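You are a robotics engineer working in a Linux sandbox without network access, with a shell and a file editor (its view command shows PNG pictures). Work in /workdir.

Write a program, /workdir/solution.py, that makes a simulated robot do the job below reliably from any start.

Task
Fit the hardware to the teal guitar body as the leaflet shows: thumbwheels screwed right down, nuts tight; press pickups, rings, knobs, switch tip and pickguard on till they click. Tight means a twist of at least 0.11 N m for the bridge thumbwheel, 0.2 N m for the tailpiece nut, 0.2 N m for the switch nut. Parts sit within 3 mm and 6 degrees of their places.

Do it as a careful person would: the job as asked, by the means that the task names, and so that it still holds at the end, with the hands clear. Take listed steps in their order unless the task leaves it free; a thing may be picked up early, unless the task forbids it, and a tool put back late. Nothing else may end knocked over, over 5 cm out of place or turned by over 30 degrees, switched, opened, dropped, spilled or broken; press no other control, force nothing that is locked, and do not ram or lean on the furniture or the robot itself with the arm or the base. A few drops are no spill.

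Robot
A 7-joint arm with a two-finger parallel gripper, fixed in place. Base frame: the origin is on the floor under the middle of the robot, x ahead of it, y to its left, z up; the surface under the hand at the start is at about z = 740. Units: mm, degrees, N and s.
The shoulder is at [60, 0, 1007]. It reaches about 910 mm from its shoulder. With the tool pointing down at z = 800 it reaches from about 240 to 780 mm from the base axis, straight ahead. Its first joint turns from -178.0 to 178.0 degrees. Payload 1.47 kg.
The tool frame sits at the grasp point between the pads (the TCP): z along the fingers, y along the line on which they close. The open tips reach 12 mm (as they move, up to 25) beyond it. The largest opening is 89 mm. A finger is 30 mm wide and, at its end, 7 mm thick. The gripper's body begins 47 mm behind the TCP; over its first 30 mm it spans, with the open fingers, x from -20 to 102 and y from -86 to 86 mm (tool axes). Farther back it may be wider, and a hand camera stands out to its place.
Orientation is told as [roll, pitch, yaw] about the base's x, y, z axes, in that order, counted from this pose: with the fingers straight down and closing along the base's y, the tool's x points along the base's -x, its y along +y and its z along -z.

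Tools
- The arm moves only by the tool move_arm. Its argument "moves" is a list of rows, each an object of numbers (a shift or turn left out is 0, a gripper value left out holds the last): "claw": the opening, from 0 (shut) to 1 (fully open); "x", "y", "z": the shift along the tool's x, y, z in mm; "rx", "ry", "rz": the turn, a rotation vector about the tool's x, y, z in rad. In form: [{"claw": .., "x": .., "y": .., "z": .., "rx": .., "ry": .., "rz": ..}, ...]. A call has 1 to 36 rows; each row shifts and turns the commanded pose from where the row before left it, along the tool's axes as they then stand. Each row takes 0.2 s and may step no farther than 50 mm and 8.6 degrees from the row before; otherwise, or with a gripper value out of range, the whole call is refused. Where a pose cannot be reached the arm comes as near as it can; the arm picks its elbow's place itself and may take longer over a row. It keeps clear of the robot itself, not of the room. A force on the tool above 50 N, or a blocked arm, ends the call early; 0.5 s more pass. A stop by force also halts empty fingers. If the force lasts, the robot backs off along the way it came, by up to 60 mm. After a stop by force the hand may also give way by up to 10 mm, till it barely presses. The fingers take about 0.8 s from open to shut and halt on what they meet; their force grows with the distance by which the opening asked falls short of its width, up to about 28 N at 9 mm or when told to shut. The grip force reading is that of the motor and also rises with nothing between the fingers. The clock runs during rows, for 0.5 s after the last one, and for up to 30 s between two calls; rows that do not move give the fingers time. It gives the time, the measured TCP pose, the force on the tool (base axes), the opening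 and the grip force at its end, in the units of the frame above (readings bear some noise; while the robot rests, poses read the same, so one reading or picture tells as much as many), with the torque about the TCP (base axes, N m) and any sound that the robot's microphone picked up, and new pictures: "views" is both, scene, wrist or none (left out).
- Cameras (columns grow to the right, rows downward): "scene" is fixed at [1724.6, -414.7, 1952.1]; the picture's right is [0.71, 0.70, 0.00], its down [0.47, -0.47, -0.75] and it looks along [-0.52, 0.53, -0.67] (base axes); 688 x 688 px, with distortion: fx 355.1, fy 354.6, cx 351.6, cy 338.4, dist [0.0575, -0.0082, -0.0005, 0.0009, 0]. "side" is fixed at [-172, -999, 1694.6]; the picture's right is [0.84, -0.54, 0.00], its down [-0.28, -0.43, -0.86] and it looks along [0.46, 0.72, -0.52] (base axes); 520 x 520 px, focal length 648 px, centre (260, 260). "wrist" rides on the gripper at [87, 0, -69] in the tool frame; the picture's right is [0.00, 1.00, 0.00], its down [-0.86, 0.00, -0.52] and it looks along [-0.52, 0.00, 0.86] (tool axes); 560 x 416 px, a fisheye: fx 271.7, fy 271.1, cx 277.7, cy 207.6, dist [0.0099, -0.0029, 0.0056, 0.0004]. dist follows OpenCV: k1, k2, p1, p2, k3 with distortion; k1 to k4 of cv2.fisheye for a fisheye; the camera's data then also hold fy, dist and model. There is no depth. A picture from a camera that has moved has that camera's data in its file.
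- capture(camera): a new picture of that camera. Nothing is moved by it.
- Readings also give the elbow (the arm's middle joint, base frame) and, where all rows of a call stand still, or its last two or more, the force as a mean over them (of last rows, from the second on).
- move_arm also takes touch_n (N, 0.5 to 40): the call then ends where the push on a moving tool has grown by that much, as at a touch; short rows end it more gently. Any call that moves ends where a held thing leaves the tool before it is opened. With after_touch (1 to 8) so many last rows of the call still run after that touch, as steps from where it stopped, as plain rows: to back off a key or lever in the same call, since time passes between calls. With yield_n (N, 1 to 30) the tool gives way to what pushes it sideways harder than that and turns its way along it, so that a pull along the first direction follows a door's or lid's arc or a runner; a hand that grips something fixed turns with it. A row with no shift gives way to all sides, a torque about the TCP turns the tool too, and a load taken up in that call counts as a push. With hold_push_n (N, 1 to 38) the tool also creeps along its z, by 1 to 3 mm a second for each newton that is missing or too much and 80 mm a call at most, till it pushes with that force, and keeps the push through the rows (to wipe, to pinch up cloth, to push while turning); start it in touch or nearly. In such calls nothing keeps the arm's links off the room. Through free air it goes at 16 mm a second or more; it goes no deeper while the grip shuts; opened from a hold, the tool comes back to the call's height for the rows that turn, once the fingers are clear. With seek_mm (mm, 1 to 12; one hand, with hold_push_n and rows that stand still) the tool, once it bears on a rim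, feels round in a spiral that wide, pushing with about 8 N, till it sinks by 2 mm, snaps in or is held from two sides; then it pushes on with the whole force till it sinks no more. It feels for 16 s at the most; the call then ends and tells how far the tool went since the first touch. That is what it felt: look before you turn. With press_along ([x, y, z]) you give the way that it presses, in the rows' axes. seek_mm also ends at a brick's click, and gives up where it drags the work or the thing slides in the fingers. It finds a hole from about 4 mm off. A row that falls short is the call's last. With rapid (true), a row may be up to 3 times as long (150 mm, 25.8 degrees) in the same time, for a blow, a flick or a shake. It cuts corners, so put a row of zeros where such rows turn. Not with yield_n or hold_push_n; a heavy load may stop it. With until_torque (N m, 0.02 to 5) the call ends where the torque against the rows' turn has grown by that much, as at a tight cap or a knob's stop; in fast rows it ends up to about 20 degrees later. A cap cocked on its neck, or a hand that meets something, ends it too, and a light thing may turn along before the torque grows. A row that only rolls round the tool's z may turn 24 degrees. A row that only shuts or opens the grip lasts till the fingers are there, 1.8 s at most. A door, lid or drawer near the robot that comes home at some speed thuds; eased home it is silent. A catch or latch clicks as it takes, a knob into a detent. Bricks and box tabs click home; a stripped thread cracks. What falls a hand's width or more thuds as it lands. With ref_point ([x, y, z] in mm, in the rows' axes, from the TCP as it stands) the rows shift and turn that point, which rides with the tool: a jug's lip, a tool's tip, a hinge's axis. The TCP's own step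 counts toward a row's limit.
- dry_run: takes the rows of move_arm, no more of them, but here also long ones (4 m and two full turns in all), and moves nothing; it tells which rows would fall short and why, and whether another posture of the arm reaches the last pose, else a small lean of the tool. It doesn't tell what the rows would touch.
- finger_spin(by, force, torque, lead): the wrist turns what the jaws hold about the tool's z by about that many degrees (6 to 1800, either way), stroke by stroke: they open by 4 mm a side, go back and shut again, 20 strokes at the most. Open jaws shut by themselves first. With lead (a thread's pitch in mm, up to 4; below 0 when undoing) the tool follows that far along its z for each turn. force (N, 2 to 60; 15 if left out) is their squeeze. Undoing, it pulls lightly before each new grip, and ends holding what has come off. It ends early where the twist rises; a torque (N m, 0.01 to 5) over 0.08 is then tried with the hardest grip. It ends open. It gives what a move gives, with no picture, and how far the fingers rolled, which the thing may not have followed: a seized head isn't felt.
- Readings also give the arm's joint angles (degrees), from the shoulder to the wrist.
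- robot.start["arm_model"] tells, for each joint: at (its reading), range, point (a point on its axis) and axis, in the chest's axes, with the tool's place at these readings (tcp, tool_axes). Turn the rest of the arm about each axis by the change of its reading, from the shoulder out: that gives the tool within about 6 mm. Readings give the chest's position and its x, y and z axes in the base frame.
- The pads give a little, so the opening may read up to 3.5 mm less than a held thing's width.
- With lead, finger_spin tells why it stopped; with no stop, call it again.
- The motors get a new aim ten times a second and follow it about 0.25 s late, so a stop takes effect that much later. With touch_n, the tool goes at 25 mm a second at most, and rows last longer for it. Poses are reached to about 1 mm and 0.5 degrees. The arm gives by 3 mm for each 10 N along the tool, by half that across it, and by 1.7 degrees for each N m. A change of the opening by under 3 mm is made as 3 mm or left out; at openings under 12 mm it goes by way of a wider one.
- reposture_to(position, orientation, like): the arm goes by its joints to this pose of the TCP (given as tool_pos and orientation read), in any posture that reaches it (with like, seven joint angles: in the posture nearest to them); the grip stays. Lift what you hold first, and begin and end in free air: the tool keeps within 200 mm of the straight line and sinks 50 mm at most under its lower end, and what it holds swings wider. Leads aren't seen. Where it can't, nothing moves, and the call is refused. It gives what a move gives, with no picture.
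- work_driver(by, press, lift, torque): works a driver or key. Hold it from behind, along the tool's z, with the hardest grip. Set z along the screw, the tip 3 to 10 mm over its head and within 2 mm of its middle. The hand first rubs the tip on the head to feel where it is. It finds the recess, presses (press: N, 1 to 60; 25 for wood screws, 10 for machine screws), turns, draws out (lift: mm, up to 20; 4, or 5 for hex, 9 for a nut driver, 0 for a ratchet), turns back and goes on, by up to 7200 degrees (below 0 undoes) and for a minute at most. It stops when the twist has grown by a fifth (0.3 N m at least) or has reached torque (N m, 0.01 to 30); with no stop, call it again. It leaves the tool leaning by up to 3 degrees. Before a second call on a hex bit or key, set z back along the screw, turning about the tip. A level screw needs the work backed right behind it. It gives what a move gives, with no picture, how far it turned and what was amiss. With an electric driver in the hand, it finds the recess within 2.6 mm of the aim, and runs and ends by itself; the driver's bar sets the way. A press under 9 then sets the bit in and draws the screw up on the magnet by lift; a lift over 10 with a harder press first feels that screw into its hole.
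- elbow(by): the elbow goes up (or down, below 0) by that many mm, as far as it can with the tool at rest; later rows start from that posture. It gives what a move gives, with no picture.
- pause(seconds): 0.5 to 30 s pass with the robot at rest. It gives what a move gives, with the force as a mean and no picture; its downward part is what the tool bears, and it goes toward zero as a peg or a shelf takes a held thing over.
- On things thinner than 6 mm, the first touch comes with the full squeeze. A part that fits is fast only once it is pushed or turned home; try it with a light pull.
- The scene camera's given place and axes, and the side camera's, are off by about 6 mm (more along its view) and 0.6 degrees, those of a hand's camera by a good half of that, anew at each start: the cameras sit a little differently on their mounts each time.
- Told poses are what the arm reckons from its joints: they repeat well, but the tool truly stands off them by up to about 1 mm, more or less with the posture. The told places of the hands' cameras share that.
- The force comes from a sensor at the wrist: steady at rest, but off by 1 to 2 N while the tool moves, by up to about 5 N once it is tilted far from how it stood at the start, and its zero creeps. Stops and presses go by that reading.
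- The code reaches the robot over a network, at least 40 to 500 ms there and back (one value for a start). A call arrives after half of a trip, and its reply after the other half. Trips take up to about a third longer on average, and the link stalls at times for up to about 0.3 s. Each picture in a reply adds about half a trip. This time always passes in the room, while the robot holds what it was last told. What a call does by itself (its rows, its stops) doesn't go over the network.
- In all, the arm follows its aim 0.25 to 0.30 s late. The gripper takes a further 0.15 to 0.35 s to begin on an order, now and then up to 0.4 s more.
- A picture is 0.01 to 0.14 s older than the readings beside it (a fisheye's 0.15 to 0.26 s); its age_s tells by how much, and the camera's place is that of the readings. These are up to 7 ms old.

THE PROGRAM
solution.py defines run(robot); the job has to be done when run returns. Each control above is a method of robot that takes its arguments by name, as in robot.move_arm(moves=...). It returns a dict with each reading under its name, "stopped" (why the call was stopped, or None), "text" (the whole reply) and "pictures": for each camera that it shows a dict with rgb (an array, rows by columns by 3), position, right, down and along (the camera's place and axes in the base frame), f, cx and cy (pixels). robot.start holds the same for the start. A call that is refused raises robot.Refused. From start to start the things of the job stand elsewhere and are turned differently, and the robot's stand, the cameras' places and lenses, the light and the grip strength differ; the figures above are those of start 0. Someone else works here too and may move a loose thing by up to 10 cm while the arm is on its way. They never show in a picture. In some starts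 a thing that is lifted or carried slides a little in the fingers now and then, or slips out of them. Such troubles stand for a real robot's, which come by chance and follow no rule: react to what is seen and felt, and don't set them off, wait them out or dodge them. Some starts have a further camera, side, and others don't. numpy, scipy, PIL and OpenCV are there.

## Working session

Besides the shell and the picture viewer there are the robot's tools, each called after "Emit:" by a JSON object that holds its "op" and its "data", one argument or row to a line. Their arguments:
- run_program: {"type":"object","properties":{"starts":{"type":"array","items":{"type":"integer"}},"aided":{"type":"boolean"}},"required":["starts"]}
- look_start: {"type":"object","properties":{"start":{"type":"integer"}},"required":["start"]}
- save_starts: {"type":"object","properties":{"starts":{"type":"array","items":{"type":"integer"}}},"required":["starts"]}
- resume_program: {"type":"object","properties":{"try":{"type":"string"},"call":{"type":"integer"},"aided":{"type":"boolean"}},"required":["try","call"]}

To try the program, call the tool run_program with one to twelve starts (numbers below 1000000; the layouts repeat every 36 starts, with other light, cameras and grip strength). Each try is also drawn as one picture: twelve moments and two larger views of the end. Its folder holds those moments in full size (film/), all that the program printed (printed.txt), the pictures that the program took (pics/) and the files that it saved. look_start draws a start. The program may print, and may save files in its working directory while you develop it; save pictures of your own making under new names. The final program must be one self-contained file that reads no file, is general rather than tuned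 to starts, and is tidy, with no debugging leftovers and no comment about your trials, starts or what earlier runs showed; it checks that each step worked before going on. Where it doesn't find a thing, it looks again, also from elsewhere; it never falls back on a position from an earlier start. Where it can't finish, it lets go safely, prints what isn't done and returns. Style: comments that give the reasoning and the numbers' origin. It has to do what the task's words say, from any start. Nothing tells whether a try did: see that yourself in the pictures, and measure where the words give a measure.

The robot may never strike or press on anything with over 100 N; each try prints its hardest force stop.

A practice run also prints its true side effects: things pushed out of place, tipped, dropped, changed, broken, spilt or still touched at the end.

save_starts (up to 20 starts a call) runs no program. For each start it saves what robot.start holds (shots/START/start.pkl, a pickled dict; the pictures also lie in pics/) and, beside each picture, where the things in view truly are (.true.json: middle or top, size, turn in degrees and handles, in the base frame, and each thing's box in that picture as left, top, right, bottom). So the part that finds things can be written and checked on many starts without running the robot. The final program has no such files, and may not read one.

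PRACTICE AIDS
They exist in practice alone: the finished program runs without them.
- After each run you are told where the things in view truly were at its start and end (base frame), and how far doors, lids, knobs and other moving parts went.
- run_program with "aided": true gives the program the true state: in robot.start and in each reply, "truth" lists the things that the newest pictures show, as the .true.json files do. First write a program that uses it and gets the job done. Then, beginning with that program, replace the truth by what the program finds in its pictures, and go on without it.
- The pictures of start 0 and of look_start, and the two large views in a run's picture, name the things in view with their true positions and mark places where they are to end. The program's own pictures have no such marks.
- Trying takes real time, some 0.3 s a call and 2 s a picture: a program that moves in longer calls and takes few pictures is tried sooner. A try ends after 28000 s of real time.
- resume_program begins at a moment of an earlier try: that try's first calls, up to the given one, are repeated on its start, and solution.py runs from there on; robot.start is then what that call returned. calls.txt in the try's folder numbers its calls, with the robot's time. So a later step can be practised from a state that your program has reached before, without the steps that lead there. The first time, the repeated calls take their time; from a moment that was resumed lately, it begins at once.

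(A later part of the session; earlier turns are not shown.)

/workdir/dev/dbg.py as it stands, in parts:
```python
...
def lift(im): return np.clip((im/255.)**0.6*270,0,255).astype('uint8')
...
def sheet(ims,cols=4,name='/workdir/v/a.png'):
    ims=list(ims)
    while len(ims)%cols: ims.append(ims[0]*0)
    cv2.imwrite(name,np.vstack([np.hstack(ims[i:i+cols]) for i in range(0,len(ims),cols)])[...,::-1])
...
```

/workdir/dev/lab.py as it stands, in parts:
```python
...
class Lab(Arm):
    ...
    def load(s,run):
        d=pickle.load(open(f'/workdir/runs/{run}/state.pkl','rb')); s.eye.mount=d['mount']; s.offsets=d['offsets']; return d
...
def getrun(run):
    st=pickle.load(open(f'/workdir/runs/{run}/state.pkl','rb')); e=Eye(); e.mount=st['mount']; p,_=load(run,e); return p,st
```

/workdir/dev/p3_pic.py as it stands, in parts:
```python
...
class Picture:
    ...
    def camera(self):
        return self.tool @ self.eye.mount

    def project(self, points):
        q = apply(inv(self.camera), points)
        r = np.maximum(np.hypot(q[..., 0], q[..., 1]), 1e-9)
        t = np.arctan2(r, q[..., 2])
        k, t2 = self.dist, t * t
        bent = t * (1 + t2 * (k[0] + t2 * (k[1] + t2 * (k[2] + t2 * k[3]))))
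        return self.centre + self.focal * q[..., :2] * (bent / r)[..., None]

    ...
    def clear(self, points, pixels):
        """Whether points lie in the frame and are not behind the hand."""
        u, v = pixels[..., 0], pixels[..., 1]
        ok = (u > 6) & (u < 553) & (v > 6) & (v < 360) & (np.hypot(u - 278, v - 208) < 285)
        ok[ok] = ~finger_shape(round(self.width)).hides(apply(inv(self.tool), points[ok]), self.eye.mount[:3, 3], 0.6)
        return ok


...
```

View /workdir/v/a.png

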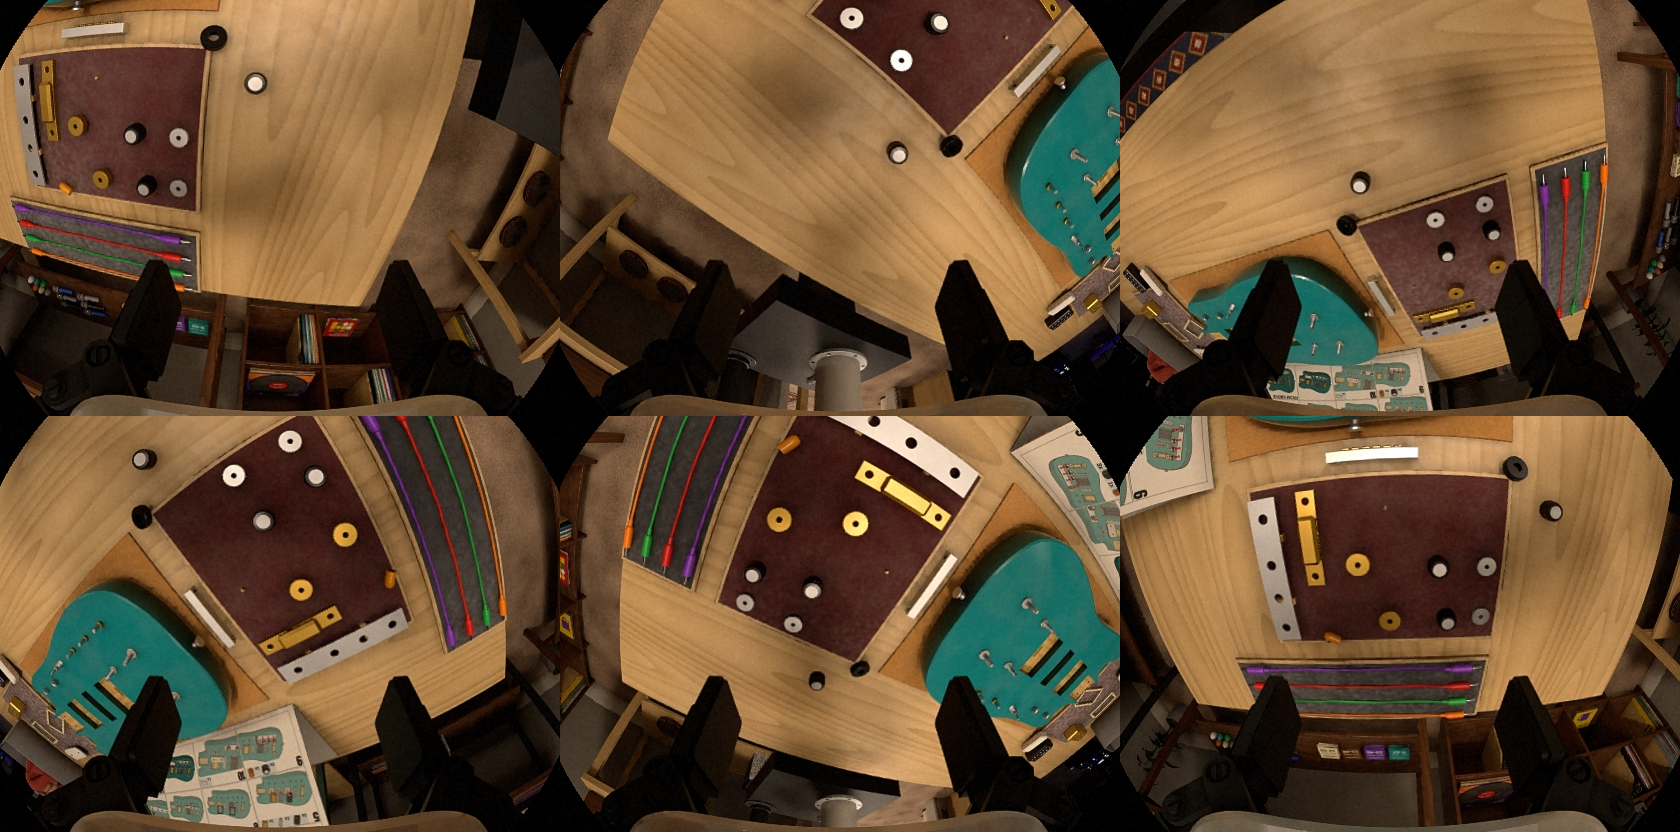

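Emit:
{"op": "run_program", "data": {
  "starts": [360,361,362,363,364,365,366,367,368,369,370,371],
  "aided": true
}}

```text
start 360: the program ran to its end; ended at 221 s after 167 calls; force stops 0; side effects: none; picture: runs/015_start360/film.png
truly, at the start (base frame, mm): guitar body middle [608.0, 37.0, 777.0], turned -90.0 degrees; guitar bridge middle [633.0, 405.0, 755.0], turned 0.0 degrees; tailpiece middle [670.0, 330.0, 756.0], turned 0.0 degrees; control plate middle [718.0, 365.0, 757.0], turned -90.0 degrees; bridge thumbwheel middle [485.0, 427.0, 752.0], turned -90.0 degrees; bridge thumbwheel middle [485.0, 365.0, 752.0], turned -90.0 degrees; tailpiece nut middle [635.0, 477.0, 746.0], turned 2.0 degrees; tailpiece nut middle [599.0, 350.0, 754.0], turned -89.0 degrees; neck pickup middle [339.0, -305.0, 753.0], turned 146.0 degrees; middle pickup middle [497.0, -235.0, 757.0], turned 82.0 degrees; bridge pickup middle [512.0, -315.0, 761.0], turned -90.0 degrees; pickup ring middle [612.0, -280.0, 752.0], turned -90.0 degrees; pickup ring middle [612.0, -370.0, 752.0], turned -90.0 degrees; switch nut middle [485.0, 303.0, 752.0], turned -90.0 degrees; switch tip middle [625.0, 308.0, 754.0], turned -104.0 degrees; dome knob middle [324.0, 440.0, 749.0], turned -4.0 degrees
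truly, at the end (base frame, mm): guitar body middle [608.0, 37.0, 777.0], turned -90.0 degrees; guitar bridge middle [633.0, 405.0, 755.0], turned 0.0 degrees; tailpiece middle [670.0, 330.0, 756.0], turned 0.0 degrees; control plate middle [718.0, 365.0, 757.0], turned -90.0 degrees; bridge thumbwheel middle [485.0, 427.0, 752.0], turned -90.0 degrees; bridge thumbwheel middle [485.0, 365.0, 752.0], turned -90.0 degrees; tailpiece nut middle [635.0, 477.0, 746.0], turned 2.0 degrees; tailpiece nut middle [599.0, 350.0, 754.0], turned -89.0 degrees; neck pickup middle [339.0, -305.0, 753.0], turned 146.0 degrees; middle pickup middle [497.0, -235.0, 757.0], turned 82.0 degrees; bridge pickup middle [512.0, -315.0, 761.0], turned -90.0 degrees; pickup ring middle [612.0, -280.0, 752.0], turned -90.0 degrees; pickup ring middle [612.0, -370.0, 752.0], turned -90.0 degrees; switch nut middle [485.0, 303.0, 752.0], turned -90.0 degrees; switch tip middle [625.0, 308.0, 754.0], turned -104.0 degrees; dome knob middle [324.0, 440.0, 749.0], turned -4.0 degrees

start 361: the program ran to its end; ended at 278 s after 173 calls; force stops 0; side effects: none; picture: runs/015_start361/film.png
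truly, at the start (base frame, mm): guitar body middle [609.0, -77.0, 777.0], turned -90.0 degrees; guitar bridge middle [648.0, 257.0, 755.0], turned -171.0 degrees; tailpiece middle [617.0, 156.0, 754.0], turned 79.0 degrees; control plate middle [718.0, 265.0, 757.0], turned -90.0 degrees; bridge thumbwheel middle [524.0, 372.0, 749.0], turned 9.0 degrees; bridge thumbwheel middle [485.0, 265.0, 752.0], turned -90.0 degrees; tailpiece nut middle [611.0, 353.0, 754.0], turned 158.0 degrees; tailpiece nut middle [591.0, 265.0, 754.0], turned -90.0 degrees; neck pickup middle [443.0, -521.0, 758.0], turned -5.0 degrees; middle pickup middle [516.0, -309.0, 756.0], turned 90.0 degrees; bridge pickup middle [431.0, -340.0, 757.0], turned 22.0 degrees; pickup ring middle [612.0, -380.0, 752.0], turned -90.0 degrees; pickup ring middle [598.0, -467.0, 752.0], turned 8.0 degrees; switch nut middle [441.0, 141.0, 744.0], turned 155.0 degrees; switch tip middle [674.0, 326.0, 754.0], turned 58.0 degrees; dome knob middle [427.0, 367.0, 749.0], turned -60.0 degrees
truly, at the end (base frame, mm): guitar body middle [609.0, -77.0, 777.0], turned -90.0 degrees; guitar bridge middle [648.0, 257.0, 755.0], turned -171.0 degrees; tailpiece middle [617.0, 156.0, 754.0], turned 79.0 degrees; control plate middle [718.0, 265.0, 757.0], turned -90.0 degrees; bridge thumbwheel middle [524.0, 372.0, 749.0], turned 9.0 degrees; bridge thumbwheel middle [485.0, 265.0, 752.0], turned -90.0 degrees; tailpiece nut middle [611.0, 353.0, 754.0], turned 158.0 degrees; tailpiece nut middle [591.0, 265.0, 754.0], turned -90.0 degrees; neck pickup middle [443.0, -521.0, 758.0], turned -5.0 degrees; middle pickup middle [516.0, -309.0, 756.0], turned 90.0 degrees; bridge pickup middle [431.0, -340.0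, 757.0], turned 22.0 degrees; pickup ring middle [612.0, -380.0, 752.0], turned -90.0 degrees; pickup ring middle [598.0, -467.0, 752.0], turned 8.0 degrees; switch nut middle [441.0, 141.0, 744.0], turned 155.0 degrees; switch tip middle [674.0, 326.0, 754.0], turned 58.0 degrees; dome knob middle [427.0, 367.0, 749.0], turned -60.0 degrees

start 362: the program ran to its end; ended at 264 s after 169 calls; force stops 0; side effects: none; picture: runs/015_start362/film.png
truly, at the start (base frame, mm): guitar body middle [609.0, 23.0, 777.0], turned -90.0 degrees; guitar bridge middle [633.0, 405.0, 755.0], turned 0.0 degrees; tailpiece middle [672.0, 357.0, 756.0], turned 178.0 degrees; control plate middle [718.0, 365.0, 757.0], turned -90.0 degrees; bridge thumbwheel middle [490.0, 470.0, 750.0], turned -60.0 degrees; bridge thumbwheel middle [485.0, 365.0, 752.0], turned -90.0 degrees; tailpiece nut middle [590.0, 455.0, 754.0], turned 80.0 degrees; tailpiece nut middle [621.0, 292.0, 754.0], turned -177.0 degrees; neck pickup middle [512.0, -387.0, 761.0], turned -90.0 degrees; middle pickup middle [488.0, -247.0, 757.0], turned 111.0 degrees; bridge pickup middle [420.0, -281.0, 753.0], turned -160.0 degrees; pickup ring middle [612.0, -280.0, 752.0], turned -90.0 degrees; pickup ring middle [612.0, -370.0, 752.0], turned -90.0 degrees; switch nut middle [496.0, 259.0, 750.0], turned -152.0 degrees; switch tip middle [659.0, 447.0, 754.0], turned -135.0 degrees; dome knob middle [407.0, 402.0, 749.0], turned 119.0 degrees
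truly, at the end (base frame, mm): guitar body middle [609.0, 23.0, 777.0], turned -90.0 degrees; guitar bridge middle [633.0, 405.0, 755.0], turned 0.0 degrees; tailpiece middle [672.0, 357.0, 756.0], turned 178.0 degrees; control plate middle [718.0, 365.0, 757.0], turned -90.0 degrees; bridge thumbwheel middle [490.0, 470.0, 750.0], turned -60.0 degrees; bridge thumbwheel middle [485.0, 365.0, 752.0], turned -90.0 degrees; tailpiece nut middle [590.0, 455.0, 754.0], turned 80.0 degrees; tailpiece nut middle [621.0, 292.0, 754.0], turned -177.0 degrees; neck pickup middle [512.0, -387.0, 761.0], turned -90.0 degrees; middle pickup middle [488.0, -247.0, 757.0], turned 111.0 degrees; bridge pickup middle [420.0, -281.0, 753.0], turned -160.0 degrees; pickup ring middle [612.0, -280.0, 752.0], turned -90.0 degrees; pickup ring middle [612.0, -370.0, 752.0], turned -90.0 degrees; switch nut middle [496.0, 259.0, 750.0], turned -152.0 degrees; switch tip middle [659.0, 447.0, 754.0], turned -135.0 degrees; dome knob middle [407.0, 402.0, 749.0], turned 119.0 degrees

start 363: the program ran to its end; ended at 213 s after 177 calls; force stops 0; side effects: none; picture: runs/015_start363/film.png
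truly, at the start (base frame, mm): guitar body middle [659.0, 23.0, 777.0], turned -90.0 degrees; guitar bridge middle [683.0, 405.0, 755.0], turned 0.0 degrees; tailpiece middle [720.0, 330.0, 756.0], turned 0.0 degrees; control plate middle [768.0, 365.0, 757.0], turned -90.0 degrees; bridge thumbwheel middle [535.0, 427.0, 752.0], turned -90.0 degrees; bridge thumbwheel middle [528.0, 342.0, 752.0], turned -122.0 degrees; tailpiece nut middle [641.0, 427.0, 754.0], turned -90.0 degrees; tailpiece nut middle [660.0, 278.0, 754.0], turned -41.0 degrees; neck pickup middle [430.0, -400.0, 753.0], turned 45.0 degrees; middle pickup middle [476.0, -294.0, 749.0], turned 33.0 degrees; bridge pickup middle [562.0, -315.0, 761.0], turned -90.0 degrees; pickup ring middle [665.0, -238.0, 752.0], turned -128.0 degrees; pickup ring middle [662.0, -370.0, 752.0], turned -90.0 degrees; switch nut middle [520.0, 247.0, 744.0], turned -151.0 degrees; switch tip middle [643.0, 322.0, 754.0], turned -90.0 degrees; dome knob middle [575.0, 450.0, 757.0], turned 56.0 degrees
truly, at the end (base frame, mm): guitar body middle [659.0, 23.0, 777.0], turned -90.0 degrees; guitar bridge middle [683.0, 405.0, 755.0], turned 0.0 degrees; tailpiece middle [720.0, 330.0, 756.0], turned 0.0 degrees; control plate middle [768.0, 365.0, 757.0], turned -90.0 degrees; bridge thumbwheel middle [535.0, 427.0, 752.0], turned -90.0 degrees; bridge thumbwheel middle [528.0, 342.0, 752.0], turned -122.0 degrees; tailpiece nut middle [641.0, 427.0, 754.0], turned -90.0 degrees; tailpiece nut middle [660.0, 278.0, 754.0], turned -41.0 degrees; neck pickup middle [430.0, -400.0, 753.0], turned 45.0 degrees; middle pickup middle [476.0, -294.0, 749.0], turned 33.0 degrees; bridge pickup middle [562.0, -315.0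, 761.0], turned -90.0 degrees; pickup ring middle [665.0, -238.0, 752.0], turned -128.0 degrees; pickup ring middle [662.0, -370.0, 752.0], turned -90.0 degrees; switch nut middle [520.0, 247.0, 744.0], turned -151.0 degrees; switch tip middle [643.0, 322.0, 754.0], turned -90.0 degrees; dome knob middle [575.0, 450.0, 757.0], turned 56.0 degrees

start 364: the program ran to its end; ended at 231 s after 174 calls; force stops 0; side effects: none; picture: runs/015_start364/film.png
truly, at the start (base frame, mm): guitar body middle [609.0, -27.0, 777.0], turned -90.0 degrees; guitar bridge middle [633.0, 355.0, 755.0], turned 0.0 degrees; tailpiece middle [670.0, 280.0, 756.0], turned 0.0 degrees; control plate middle [718.0, 315.0, 757.0], turned -90.0 degrees; bridge thumbwheel middle [485.0, 377.0, 752.0], turned -90.0 degrees; bridge thumbwheel middle [485.0, 315.0, 752.0], turned -90.0 degrees; tailpiece nut middle [627.0, 429.0, 746.0], turned 156.0 degrees; tailpiece nut middle [591.0, 315.0, 754.0], turned -90.0 degrees; neck pickup middle [502.0, -466.0, 761.0], turned 86.0 degrees; middle pickup middle [447.0, -297.0, 753.0], turned 179.0 degrees; bridge pickup middle [512.0, -365.0, 761.0], turned -90.0 degrees; pickup ring middle [586.0, -284.0, 752.0], turned -148.0 degrees; pickup ring middle [612.0, -420.0, 752.0], turned -90.0 degrees; switch nut middle [493.0, 235.0, 752.0], turned -64.0 degrees; switch tip middle [640.0, 276.0, 754.0], turned 84.0 degrees; dome knob middle [545.0, 402.0, 757.0], turned -92.0 degrees
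truly, at the end (base frame, mm): guitar body middle [609.0, -27.0, 777.0], turned -90.0 degrees; guitar bridge middle [633.0, 355.0, 755.0], turned 0.0 degrees; tailpiece middle [670.0, 280.0, 756.0], turned 0.0 degrees; control plate middle [718.0, 315.0, 757.0], turned -90.0 degrees; bridge thumbwheel middle [485.0, 377.0, 752.0], turned -90.0 degrees; bridge thumbwheel middle [485.0, 315.0, 752.0], turned -90.0 degrees; tailpiece nut middle [627.0, 429.0, 746.0], turned 156.0 degrees; tailpiece nut middle [591.0, 315.0, 754.0], turned -90.0 degrees; neck pickup middle [502.0, -466.0, 761.0], turned 86.0 degrees; middle pickup middle [447.0, -297.0, 753.0], turned 179.0 degrees; bridge pickup middle [512.0, -365.0, 761.0], turned -90.0 degrees; pickup ring middle [586.0, -284.0, 752.0], turned -148.0 degrees; pickup ring middle [612.0, -420.0, 752.0], turned -90.0 degrees; switch nut middle [493.0, 235.0, 752.0], turned -64.0 degrees; switch tip middle [640.0, 276.0, 754.0], turned 84.0 degrees; dome knob middle [545.0, 402.0, 757.0], turned -92.0 degrees

start 365: the program ran to its end; ended at 205 s after 184 calls; force stops 0; side effects: none; picture: runs/015_start365/film.png
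truly, at the start (base frame, mm): guitar body middle [659.0, -27.0, 777.0], turned -90.0 degrees; guitar bridge middle [652.0, 196.0, 747.0], turned 85.0 degrees; tailpiece middle [720.0, 280.0, 756.0], turned 0.0 degrees; control plate middle [768.0, 315.0, 757.0], turned -90.0 degrees; bridge thumbwheel middle [535.0, 377.0, 752.0], turned -90.0 degrees; bridge thumbwheel middle [535.0, 315.0, 752.0], turned -90.0 degrees; tailpiece nut middle [641.0, 377.0, 754.0], turned -90.0 degrees; tailpiece nut middle [671.0, 309.0, 754.0], turned -70.0 degrees; neck pickup middle [564.0, -408.0, 761.0], turned 8.0 degrees; middle pickup middle [492.0, -280.0, 754.0], turned 180.0 degrees; bridge pickup middle [472.0, -345.0, 753.0], turned -82.0 degrees; pickup ring middle [654.0, -304.0, 752.0], turned 24.0 degrees; pickup ring middle [662.0, -420.0, 752.0], turned -90.0 degrees; switch nut middle [509.0, 208.0, 749.0], turned 152.0 degrees; switch tip middle [713.0, 401.0, 754.0], turned 60.0 degrees; dome knob middle [576.0, 379.0, 757.0], turned -11.0 degrees
truly, at the end (base frame, mm): guitar body middle [659.0, -27.0, 777.0], turned -90.0 degrees; guitar bridge middle [652.0, 196.0, 747.0], turned 85.0 degrees; tailpiece middle [720.0, 280.0, 756.0], turned 0.0 degrees; control plate middle [768.0, 315.0, 757.0], turned -90.0 degrees; bridge thumbwheel middle [535.0, 377.0, 752.0], turned -90.0 degrees; bridge thumbwheel middle [535.0, 315.0, 752.0], turned -90.0 degrees; tailpiece nut middle [641.0, 377.0, 754.0], turned -90.0 degrees; tailpiece nut middle [671.0, 309.0, 754.0], turned -70.0 degrees; neck pickup middle [564.0, -408.0, 761.0], turned 8.0 degrees; middle pickup middle [492.0, -280.0, 754.0], turned 180.0 degrees; bridge pickup middle [472.0, -345.0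, 753.0], turned -82.0 degrees; pickup ring middle [654.0, -304.0, 752.0], turned 24.0 degrees; pickup ring middle [662.0, -420.0, 752.0], turned -90.0 degrees; switch nut middle [509.0, 208.0, 749.0], turned 152.0 degrees; switch tip middle [713.0, 401.0, 754.0], turned 60.0 degrees; dome knob middle [576.0, 379.0, 757.0], turned -11.0 degrees

start 366: the program ran to its end; ended at 227 s after 181 calls; force stops 0; side effects: none; picture: runs/015_start366/film.png
truly, at the start (base frame, mm): guitar body middle [609.0, -27.0, 777.0], turned -90.0 degrees; guitar bridge middle [633.0, 355.0, 755.0], turned 0.0 degrees; tailpiece middle [651.0, 243.0, 756.0], turned -30.0 degrees; control plate middle [718.0, 315.0, 757.0], turned -90.0 degrees; bridge thumbwheel middle [485.0, 377.0, 752.0], turned -90.0 degrees; bridge thumbwheel middle [485.0, 315.0, 752.0], turned -90.0 degrees; tailpiece nut middle [591.0, 377.0, 754.0], turned -90.0 degrees; tailpiece nut middle [591.0, 315.0, 754.0], turned -90.0 degrees; neck pickup middle [452.0, -468.0, 760.0], turned 152.0 degrees; middle pickup middle [512.0, -305.0, 761.0], turned -90.0 degrees; bridge pickup middle [427.0, -350.0, 753.0], turned -155.0 degrees; pickup ring middle [587.0, -318.0, 752.0], turned -1.0 degrees; pickup ring middle [612.0, -420.0, 752.0], turned -90.0 degrees; switch nut middle [451.0, 263.0, 749.0], turned -11.0 degrees; switch tip middle [664.0, 403.0, 754.0], turned -31.0 degrees; dome knob middle [538.0, 377.0, 757.0], turned -90.0 degrees
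truly, at the end (base frame, mm): guitar body middle [609.0, -27.0, 777.0], turned -90.0 degrees; guitar bridge middle [633.0, 355.0, 755.0], turned 0.0 degrees; tailpiece middle [651.0, 243.0, 756.0], turned -30.0 degrees; control plate middle [718.0, 315.0, 757.0], turned -90.0 degrees; bridge thumbwheel middle [485.0, 377.0, 752.0], turned -90.0 degrees; bridge thumbwheel middle [485.0, 315.0, 752.0], turned -90.0 degrees; tailpiece nut middle [591.0, 377.0, 754.0], turned -90.0 degrees; tailpiece nut middle [591.0, 315.0, 754.0], turned -90.0 degrees; neck pickup middle [452.0, -468.0, 760.0], turned 152.0 degrees; middle pickup middle [512.0, -305.0, 761.0], turned -90.0 degrees; bridge pickup middle [427.0, -350.0, 753.0], turned -155.0 degrees; pickup ring middle [587.0, -318.0, 752.0], turned -1.0 degrees; pickup ring middle [612.0, -420.0, 752.0], turned -90.0 degrees; switch nut middle [451.0, 263.0, 749.0], turned -11.0 degrees; switch tip middle [664.0, 403.0, 754.0], turned -31.0 degrees; dome knob middle [538.0, 377.0, 757.0], turned -90.0 degrees

start 367: the program ran to its end; ended at 257 s after 172 calls; force stops 0; side effects: none; picture: runs/015_start367/film.png
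truly, at the start (base frame, mm): guitar body middle [659.0, -77.0, 777.0], turned -90.0 degrees; guitar bridge middle [683.0, 305.0, 755.0], turned 0.0 degrees; tailpiece middle [720.0, 230.0, 756.0], turned 0.0 degrees; control plate middle [768.0, 265.0, 757.0], turned -90.0 degrees; bridge thumbwheel middle [535.0, 327.0, 752.0], turned -90.0 degrees; bridge thumbwheel middle [546.0, 247.0, 752.0], turned -43.0 degrees; tailpiece nut middle [718.0, 377.0, 752.0], turned -1.0 degrees; tailpiece nut middle [641.0, 265.0, 754.0], turned -90.0 degrees; neck pickup middle [526.0, -491.0, 761.0], turned 95.0 degrees; middle pickup middle [471.0, -408.0, 749.0], turned 80.0 degrees; bridge pickup middle [473.0, -309.0, 753.0], turned 16.0 degrees; pickup ring middle [657.0, -350.0, 752.0], turned 109.0 degrees; pickup ring middle [662.0, -470.0, 752.0], turned -90.0 degrees; switch nut middle [506.0, 203.0, 751.0], turned 105.0 degrees; switch tip middle [682.0, 224.0, 754.0], turned 179.0 degrees; dome knob middle [606.0, 378.0, 751.0], turned 1.0 degrees
truly, at the end (base frame, mm): guitar body middle [659.0, -77.0, 777.0], turned -90.0 degrees; guitar bridge middle [683.0, 305.0, 755.0], turned 0.0 degrees; tailpiece middle [720.0, 230.0, 756.0], turned 0.0 degrees; control plate middle [768.0, 265.0, 757.0], turned -90.0 degrees; bridge thumbwheel middle [535.0, 327.0, 752.0], turned -90.0 degrees; bridge thumbwheel middle [546.0, 247.0, 752.0], turned -43.0 degrees; tailpiece nut middle [718.0, 377.0, 752.0], turned -1.0 degrees; tailpiece nut middle [641.0, 265.0, 754.0], turned -90.0 degrees; neck pickup middle [526.0, -491.0, 761.0], turned 95.0 degrees; middle pickup middle [471.0, -408.0, 749.0], turned 80.0 degrees; bridge pickup middle [473.0, -309.0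, 753.0], turned 16.0 degrees; pickup ring middle [657.0, -350.0, 752.0], turned 109.0 degrees; pickup ring middle [662.0, -470.0, 752.0], turned -90.0 degrees; switch nut middle [506.0, 203.0, 751.0], turned 105.0 degrees; switch tip middle [682.0, 224.0, 754.0], turned 179.0 degrees; dome knob middle [606.0, 378.0, 751.0], turned 1.0 degrees

start 368: the program ran to its end; ended at 206 s after 179 calls; force stops 0; side effects: none; picture: runs/015_start368/film.png
truly, at the start (base frame, mm): guitar body middle [609.0, 23.0, 777.0], turned -90.0 degrees; guitar bridge middle [633.0, 405.0, 755.0], turned 0.0 degrees; tailpiece middle [625.0, 282.0, 756.0], turned 128.0 degrees; control plate middle [718.0, 365.0, 757.0], turned -90.0 degrees; bridge thumbwheel middle [485.0, 427.0, 752.0], turned -90.0 degrees; bridge thumbwheel middle [485.0, 365.0, 752.0], turned -90.0 degrees; tailpiece nut middle [646.0, 479.0, 746.0], turned 171.0 degrees; tailpiece nut middle [591.0, 365.0, 754.0], turned -90.0 degrees; neck pickup middle [478.0, -403.0, 761.0], turned 104.0 degrees; middle pickup middle [499.0, -301.0, 757.0], turned -164.0 degrees; bridge pickup middle [428.0, -213.0, 757.0], turned 102.0 degrees; pickup ring middle [612.0, -280.0, 752.0], turned -90.0 degrees; pickup ring middle [612.0, -370.0, 752.0], turned -90.0 degrees; switch nut middle [470.0, 321.0, 752.0], turned 43.0 degrees; switch tip middle [498.0, 483.0, 746.0], turned 137.0 degrees; dome knob middle [365.0, 404.0, 749.0], turned -153.0 degrees
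truly, at the end (base frame, mm): guitar body middle [609.0, 23.0, 777.0], turned -90.0 degrees; guitar bridge middle [633.0, 405.0, 755.0], turned 0.0 degrees; tailpiece middle [625.0, 282.0, 756.0], turned 128.0 degrees; control plate middle [718.0, 365.0, 757.0], turned -90.0 degrees; bridge thumbwheel middle [485.0, 427.0, 752.0], turned -90.0 degrees; bridge thumbwheel middle [485.0, 365.0, 752.0], turned -90.0 degrees; tailpiece nut middle [646.0, 479.0, 746.0], turned 171.0 degrees; tailpiece nut middle [591.0, 365.0, 754.0], turned -90.0 degrees; neck pickup middle [478.0, -403.0, 761.0], turned 104.0 degrees; middle pickup middle [499.0, -301.0, 757.0], turned -164.0 degrees; bridge pickup middle [428.0, -213.0, 757.0], turned 102.0 degrees; pickup ring middle [612.0, -280.0, 752.0], turned -90.0 degrees; pickup ring middle [612.0, -370.0, 752.0], turned -90.0 degrees; switch nut middle [470.0, 321.0, 752.0], turned 43.0 degrees; switch tip middle [498.0, 483.0, 746.0], turned 137.0 degrees; dome knob middle [365.0, 404.0, 749.0], turned -153.0 degrees

start 369: the program ran to its end; ended at 233 s after 179 calls; force stops 0; side effects: none; picture: runs/015_start369/film.png
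truly, at the start (base frame, mm): guitar body middle [609.0, -77.0, 777.0], turned -90.0 degrees; guitar bridge middle [691.0, 377.0, 747.0], turned -92.0 degrees; tailpiece middle [670.0, 230.0, 756.0], turned 0.0 degrees; control plate middle [718.0, 265.0, 757.0], turned -90.0 degrees; bridge thumbwheel middle [499.0, 363.0, 752.0], turned 36.0 degrees; bridge thumbwheel middle [485.0, 265.0, 752.0], turned -90.0 degrees; tailpiece nut middle [582.0, 348.0, 754.0], turned 81.0 degrees; tailpiece nut middle [606.0, 221.0, 754.0], turned 121.0 degrees; neck pickup middle [394.0, -399.0, 753.0], turned 88.0 degrees; middle pickup middle [422.0, -326.0, 749.0], turned -157.0 degrees; bridge pickup middle [507.0, -340.0, 761.0], turned -92.0 degrees; pickup ring middle [612.0, -380.0, 752.0], turned -90.0 degrees; pickup ring middle [612.0, -470.0, 752.0], turned -90.0 degrees; switch nut middle [501.0, 184.0, 752.0], turned 84.0 degrees; switch tip middle [637.0, 180.0, 754.0], turned 75.0 degrees; dome knob middle [350.0, 310.0, 749.0], turned 84.0 degrees
truly, at the end (base frame, mm): guitar body middle [609.0, -77.0, 777.0], turned -90.0 degrees; guitar bridge middle [691.0, 377.0, 747.0], turned -92.0 degrees; tailpiece middle [670.0, 230.0, 756.0], turned 0.0 degrees; control plate middle [718.0, 265.0, 757.0], turned -90.0 degrees; bridge thumbwheel middle [499.0, 363.0, 752.0], turned 36.0 degrees; bridge thumbwheel middle [485.0, 265.0, 752.0], turned -90.0 degrees; tailpiece nut middle [582.0, 348.0, 754.0], turned 81.0 degrees; tailpiece nut middle [606.0, 221.0, 754.0], turned 121.0 degrees; neck pickup middle [394.0, -399.0, 753.0], turned 88.0 degrees; middle pickup middle [422.0, -326.0, 749.0], turned -157.0 degrees; bridge pickup middle [507.0, -340.0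, 761.0], turned -92.0 degrees; pickup ring middle [612.0, -380.0, 752.0], turned -90.0 degrees; pickup ring middle [612.0, -470.0, 752.0], turned -90.0 degrees; switch nut middle [501.0, 184.0, 752.0], turned 84.0 degrees; dome knob middle [350.0, 310.0, 749.0], turned 84.0 degrees; dome knob middle [411.0, 201.0, 749.0], turned -70.0 degrees

start 370: the program ran to its end; ended at 223 s after 172 calls; force stops 0; side effects: none; picture: runs/015_start370/film.png
truly, at the start (base frame, mm): guitar body middle [610.0, -21.0, 777.0], turned -89.0 degrees; guitar bridge middle [633.0, 355.0, 755.0], turned 0.0 degrees; tailpiece middle [670.0, 280.0, 756.0], turned 0.0 degrees; control plate middle [718.0, 315.0, 757.0], turned -90.0 degrees; bridge thumbwheel middle [485.0, 377.0, 752.0], turned -90.0 degrees; bridge thumbwheel middle [485.0, 315.0, 752.0], turned -90.0 degrees; tailpiece nut middle [591.0, 377.0, 754.0], turned -90.0 degrees; tailpiece nut middle [591.0, 315.0, 754.0], turned -90.0 degrees; neck pickup middle [319.0, -319.0, 753.0], turned 150.0 degrees; middle pickup middle [452.0, -270.0, 755.0], turned 180.0 degrees; bridge pickup middle [512.0, -365.0, 761.0], turned -90.0 degrees; pickup ring middle [612.0, -330.0, 752.0], turned -90.0 degrees; pickup ring middle [612.0, -420.0, 752.0], turned -90.0 degrees; switch nut middle [474.0, 238.0, 752.0], turned -6.0 degrees; switch tip middle [610.0, 225.0, 754.0], turned 106.0 degrees; dome knob middle [494.0, 432.0, 751.0], turned -1.0 degrees
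truly, at the end (base frame, mm): guitar body middle [610.0, -21.0, 777.0], turned -89.0 degrees; guitar bridge middle [633.0, 355.0, 755.0], turned 0.0 degrees; tailpiece middle [670.0, 280.0, 756.0], turned 0.0 degrees; control plate middle [718.0, 315.0, 757.0], turned -90.0 degrees; bridge thumbwheel middle [485.0, 377.0, 752.0], turned -90.0 degrees; bridge thumbwheel middle [485.0, 315.0, 752.0], turned -90.0 degrees; tailpiece nut middle [591.0, 377.0, 754.0], turned -90.0 degrees; tailpiece nut middle [591.0, 315.0, 754.0], turned -90.0 degrees; neck pickup middle [319.0, -319.0, 753.0], turned 150.0 degrees; middle pickup middle [452.0, -270.0, 755.0], turned 180.0 degrees; bridge pickup middle [512.0, -365.0, 761.0], turned -90.0 degrees; pickup ring middle [612.0, -330.0, 752.0], turned -90.0 degrees; pickup ring middle [612.0, -420.0, 752.0], turned -90.0 degrees; switch nut middle [474.0, 238.0, 752.0], turned -6.0 degrees; switch tip middle [610.0, 225.0, 754.0], turned 106.0 degrees; dome knob middle [494.0, 432.0, 751.0], turned -1.0 degrees

start 371: the program ran to its end; ended at 205 s after 170 calls; force stops 0; side effects: none; picture: runs/015_start371/film.png
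truly, at the start (base frame, mm): guitar body middle [609.0, -77.0, 777.0], turned -90.0 degrees; guitar bridge middle [643.0, 342.0, 755.0], turned -1.0 degrees; tailpiece middle [670.0, 230.0, 756.0], turned 0.0 degrees; control plate middle [718.0, 265.0, 757.0], turned -90.0 degrees; bridge thumbwheel middle [485.0, 327.0, 752.0], turned -90.0 degrees; bridge thumbwheel middle [485.0, 265.0, 752.0], turned -90.0 degrees; tailpiece nut middle [589.0, 374.0, 749.0], turned -104.0 degrees; tailpiece nut middle [592.0, 254.0, 754.0], turned -78.0 degrees; neck pickup middle [476.0, -499.0, 761.0], turned 114.0 degrees; middle pickup middle [444.0, -325.0, 754.0], turned 180.0 degrees; bridge pickup middle [457.0, -408.0, 761.0], turned -127.0 degrees; pickup ring middle [613.0, -368.0, 752.0], turned -90.0 degrees; pickup ring middle [613.0, -458.0, 752.0], turned -90.0 degrees; switch nut middle [511.0, 214.0, 752.0], turned 112.0 degrees; switch tip middle [580.0, 154.0, 746.0], turned -80.0 degrees; dome knob middle [370.0, 324.0, 749.0], turned -135.0 degrees
truly, at the end (base frame, mm): guitar body middle [609.0, -77.0, 777.0], turned -90.0 degrees; guitar bridge middle [643.0, 342.0, 755.0], turned -1.0 degrees; tailpiece middle [670.0, 230.0, 756.0], turned 0.0 degrees; control plate middle [718.0, 265.0, 757.0], turned -90.0 degrees; bridge thumbwheel middle [485.0, 327.0, 752.0], turned -90.0 degrees; bridge thumbwheel middle [485.0, 265.0, 752.0], turned -90.0 degrees; tailpiece nut middle [589.0, 374.0, 749.0], turned -104.0 degrees; tailpiece nut middle [592.0, 254.0, 754.0], turned -78.0 degrees; neck pickup middle [476.0, -499.0, 761.0], turned 114.0 degrees; middle pickup middle [444.0, -325.0, 754.0], turned 180.0 degrees; bridge pickup middle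 [457.0, -408.0, 761.0], turned -127.0 degrees; pickup ring middle [613.0, -368.0, 752.0], turned -90.0 degrees; pickup ring middle [613.0, -458.0, 752.0], turned -90.0 degrees; switch nut middle [511.0, 214.0, 752.0], turned 112.0 degrees; switch tip middle [580.0, 154.0, 746.0], turned -80.0 degrees; dome knob middle [370.0, 324.0, 749.0], turned -135.0 degrees
```

```bash
cd /workdir/dev; for d in ../runs/015_*; do grep -c Traceback $d/log.txt; done | xargs; cat > /tmp/t3.py <<'EOF'
import sys; sys.path.insert(0,'/workdir/dev')
from lab import *
def ortho(pics,z,res=1.5):
    xs=np.arange(860,250,-res); ys=np.arange(560,-600,-res)
    P=np.stack(np.broadcast_arrays(xs[:,None],ys[None,:],z),-1)
    out=[]
    for p in pics:
        uv=p.project(P); ok=p.clear(P.reshape(-1,3),uv.reshape(-1,2)).reshape(P.shape[:2])
        d=P-p.camera[:3,3]; ok&=np.hypot(d[...,0],d[...,1])<1.1*-d[...,2]
        im=cv2.remap(p.rgb,uv.astype(np.float32),None,cv2.INTER_LINEAR).astype(np.float32); im[~ok]=np.nan; out.append(im)
    return np.array(out)
ims=[]
for s in (361,363,367,371):
    pics,st=getrun(f'015_start{s}'); O=ortho([p for p in pics if p.tag in('survey','cal')],752.)
    ims.append(lift(np.nan_to_num(np.nanmedian(O,0))))
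sheet(ims,2)
EOF
time python /tmp/t3.py 2>&1 | grep -v Warn
```

```text
0 0 0 0 0 0 0 0 0 0 0 0
  ims.append(lift(np.nan_to_num(np.nanmedian(O,0))))
real	0m10.508s
user	0m16.980s
sys	0m0.756s
```

View /workdir/v/a.png

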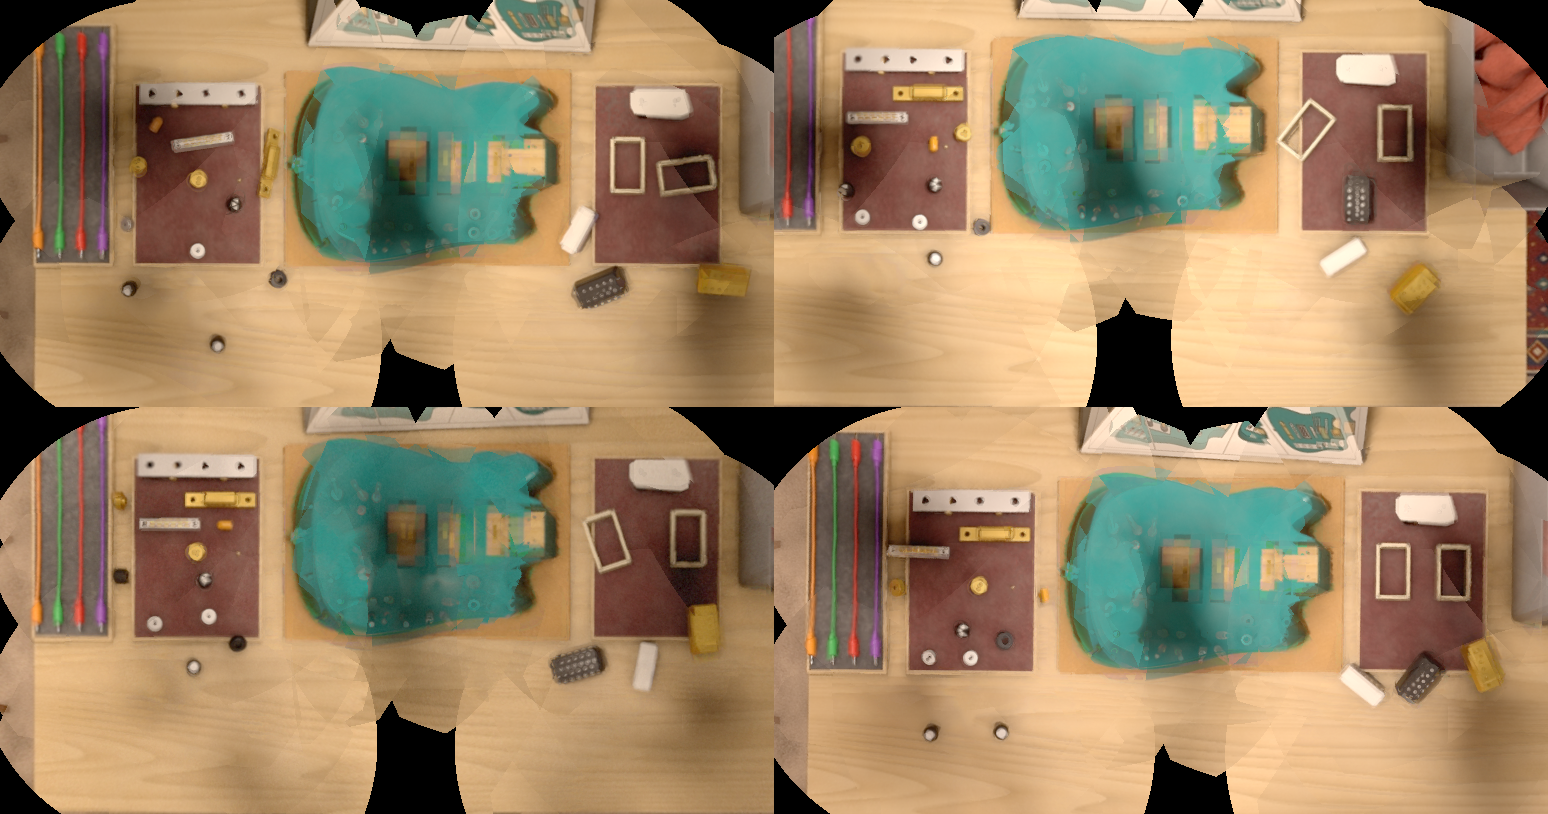

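```bash
cd /workdir/dev; python - <<'EOF'
import sys,pickle
st=pickle.load(open('/workdir/runs/015_start367/state.pkl','rb'))
for t in st['things']: print({k:v for k,v in t.items() if k not in('box',)})
EOF
cat ../runs/015_start36[01]/log.txt
```

```text
{'name': 'guitar body', 'centre': [659.0, -77.0, 777.0], 'size': [386.0, 274.0, 67.0], 'yaw': -90.0, 'tilt': 0, 'foot_top_z': [744.0, 811.0]}
{'name': 'guitar bridge', 'centre': [683.0, 305.0, 755.0], 'size': [14.0, 88.0, 14.0], 'yaw': 0.0, 'tilt': 0, 'foot_top_z': [748.0, 762.0]}
{'name': 'tailpiece', 'centre': [720.0, 230.0, 756.0], 'size': [20.0, 104.0, 16.0], 'yaw': 0.0, 'tilt': 0, 'foot_top_z': [748.0, 764.0]}
{'name': 'control plate', 'centre': [768.0, 265.0, 757.0], 'size': [172.0, 32.0, 3.0], 'yaw': -90.0, 'tilt': 0, 'foot_top_z': [756.0, 759.0]}
{'name': 'bridge thumbwheel', 'centre': [535.0, 327.0, 752.0], 'size': [22.0, 22.0, 8.0], 'yaw': -90.0, 'tilt': 0, 'foot_top_z': [748.0, 756.0]}
{'name': 'bridge thumbwheel', 'centre': [546.0, 247.0, 752.0], 'size': [22.0, 22.0, 8.0], 'yaw': -43.0, 'tilt': 0, 'foot_top_z': [748.0, 756.0]}
{'name': 'tailpiece nut', 'centre': [718.0, 377.0, 752.0], 'size': [25.0, 25.0, 13.0], 'yaw': -1.0, 'tilt': 90, 'foot_top_z': [738.0, 767.0]}
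{'name': 'tailpiece nut', 'centre': [641.0, 265.0, 754.0], 'size': [25.0, 25.0, 13.0], 'yaw': -90.0, 'tilt': 0, 'foot_top_z': [748.0, 761.0]}
{'name': 'neck pickup', 'centre': [526.0, -491.0, 761.0], 'size': [38.0, 70.0, 27.0], 'yaw': 95.0, 'tilt': 0, 'foot_top_z': [748.0, 775.0]}
{'name': 'middle pickup', 'centre': [471.0, -408.0, 749.0], 'size': [18.0, 70.0, 27.0], 'yaw': 80.0, 'tilt': 90, 'foot_top_z': [740.0, 758.0]}
{'name': 'bridge pickup', 'centre': [473.0, -309.0, 753.0], 'size': [38.0, 70.0, 27.0], 'yaw': 16.0, 'tilt': 0, 'foot_top_z': [740.0, 767.0]}
{'name': 'pickup ring', 'centre': [657.0, -350.0, 752.0], 'size': [50.0, 82.0, 9.0], 'yaw': 109.0, 'tilt': 0, 'foot_top_z': [748.0, 757.0]}
{'name': 'pickup ring', 'centre': [662.0, -470.0, 752.0], 'size': [50.0, 82.0, 9.0], 'yaw': -90.0, 'tilt': 0, 'foot_top_z': [748.0, 757.0]}
{'name': 'switch nut', 'centre': [506.0, 203.0, 751.0], 'size': [26.0, 26.0, 9.0], 'yaw': 105.0, 'tilt': 31, 'foot_top_z': [738.0, 763.0]}
{'name': 'switch tip', 'centre': [682.0, 224.0, 754.0], 'size': [12.0, 12.0, 20.0], 'yaw': 179.0, 'tilt': 90, 'foot_top_z': [746.0, 762.0]}
{'name': 'dome knob', 'centre': [606.0, 378.0, 751.0], 'size': [22.0, 22.0, 18.0], 'yaw': 1.0, 'tilt': 89, 'foot_top_z': [738.0, 764.0]}
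{'name': 'pickguard', 'centre': [752.0, -425.0, 761], 'fake': 1}
body [611.83  41.2  783.99   0.31   0.41  -0.68] 0.7285274025636649 mount [ 89.66   0.03 -72.38 -31.14   0.49  90.  ]
['guitar body', 'guitar bridge', 'tailpiece', 'control plate', 'bridge thumbwheel', 'bridge thumbwheel', 'tailpiece nut', 'tailpiece nut', 'neck pickup', 'middle pickup', 'bridge pickup', 'pickup ring', 'pickup ring', 'switch nut', 'switch tip', 'dome knob', 'pickguard']
body [613.35 -74.93 784.     0.17   0.16  -0.32] 0.7426906609683588 mount [ 90.7   -1.03 -69.76 -31.28   0.31  90.  ]
['guitar body', 'guitar bridge', 'tailpiece', 'control plate', 'bridge thumbwheel', 'bridge thumbwheel', 'tailpiece nut', 'tailpiece nut', 'neck pickup', 'middle pickup', 'bridge pickup', 'pickup ring', 'pickup ring', 'switch nut', 'switch tip', 'dome knob', 'pickguard']
```

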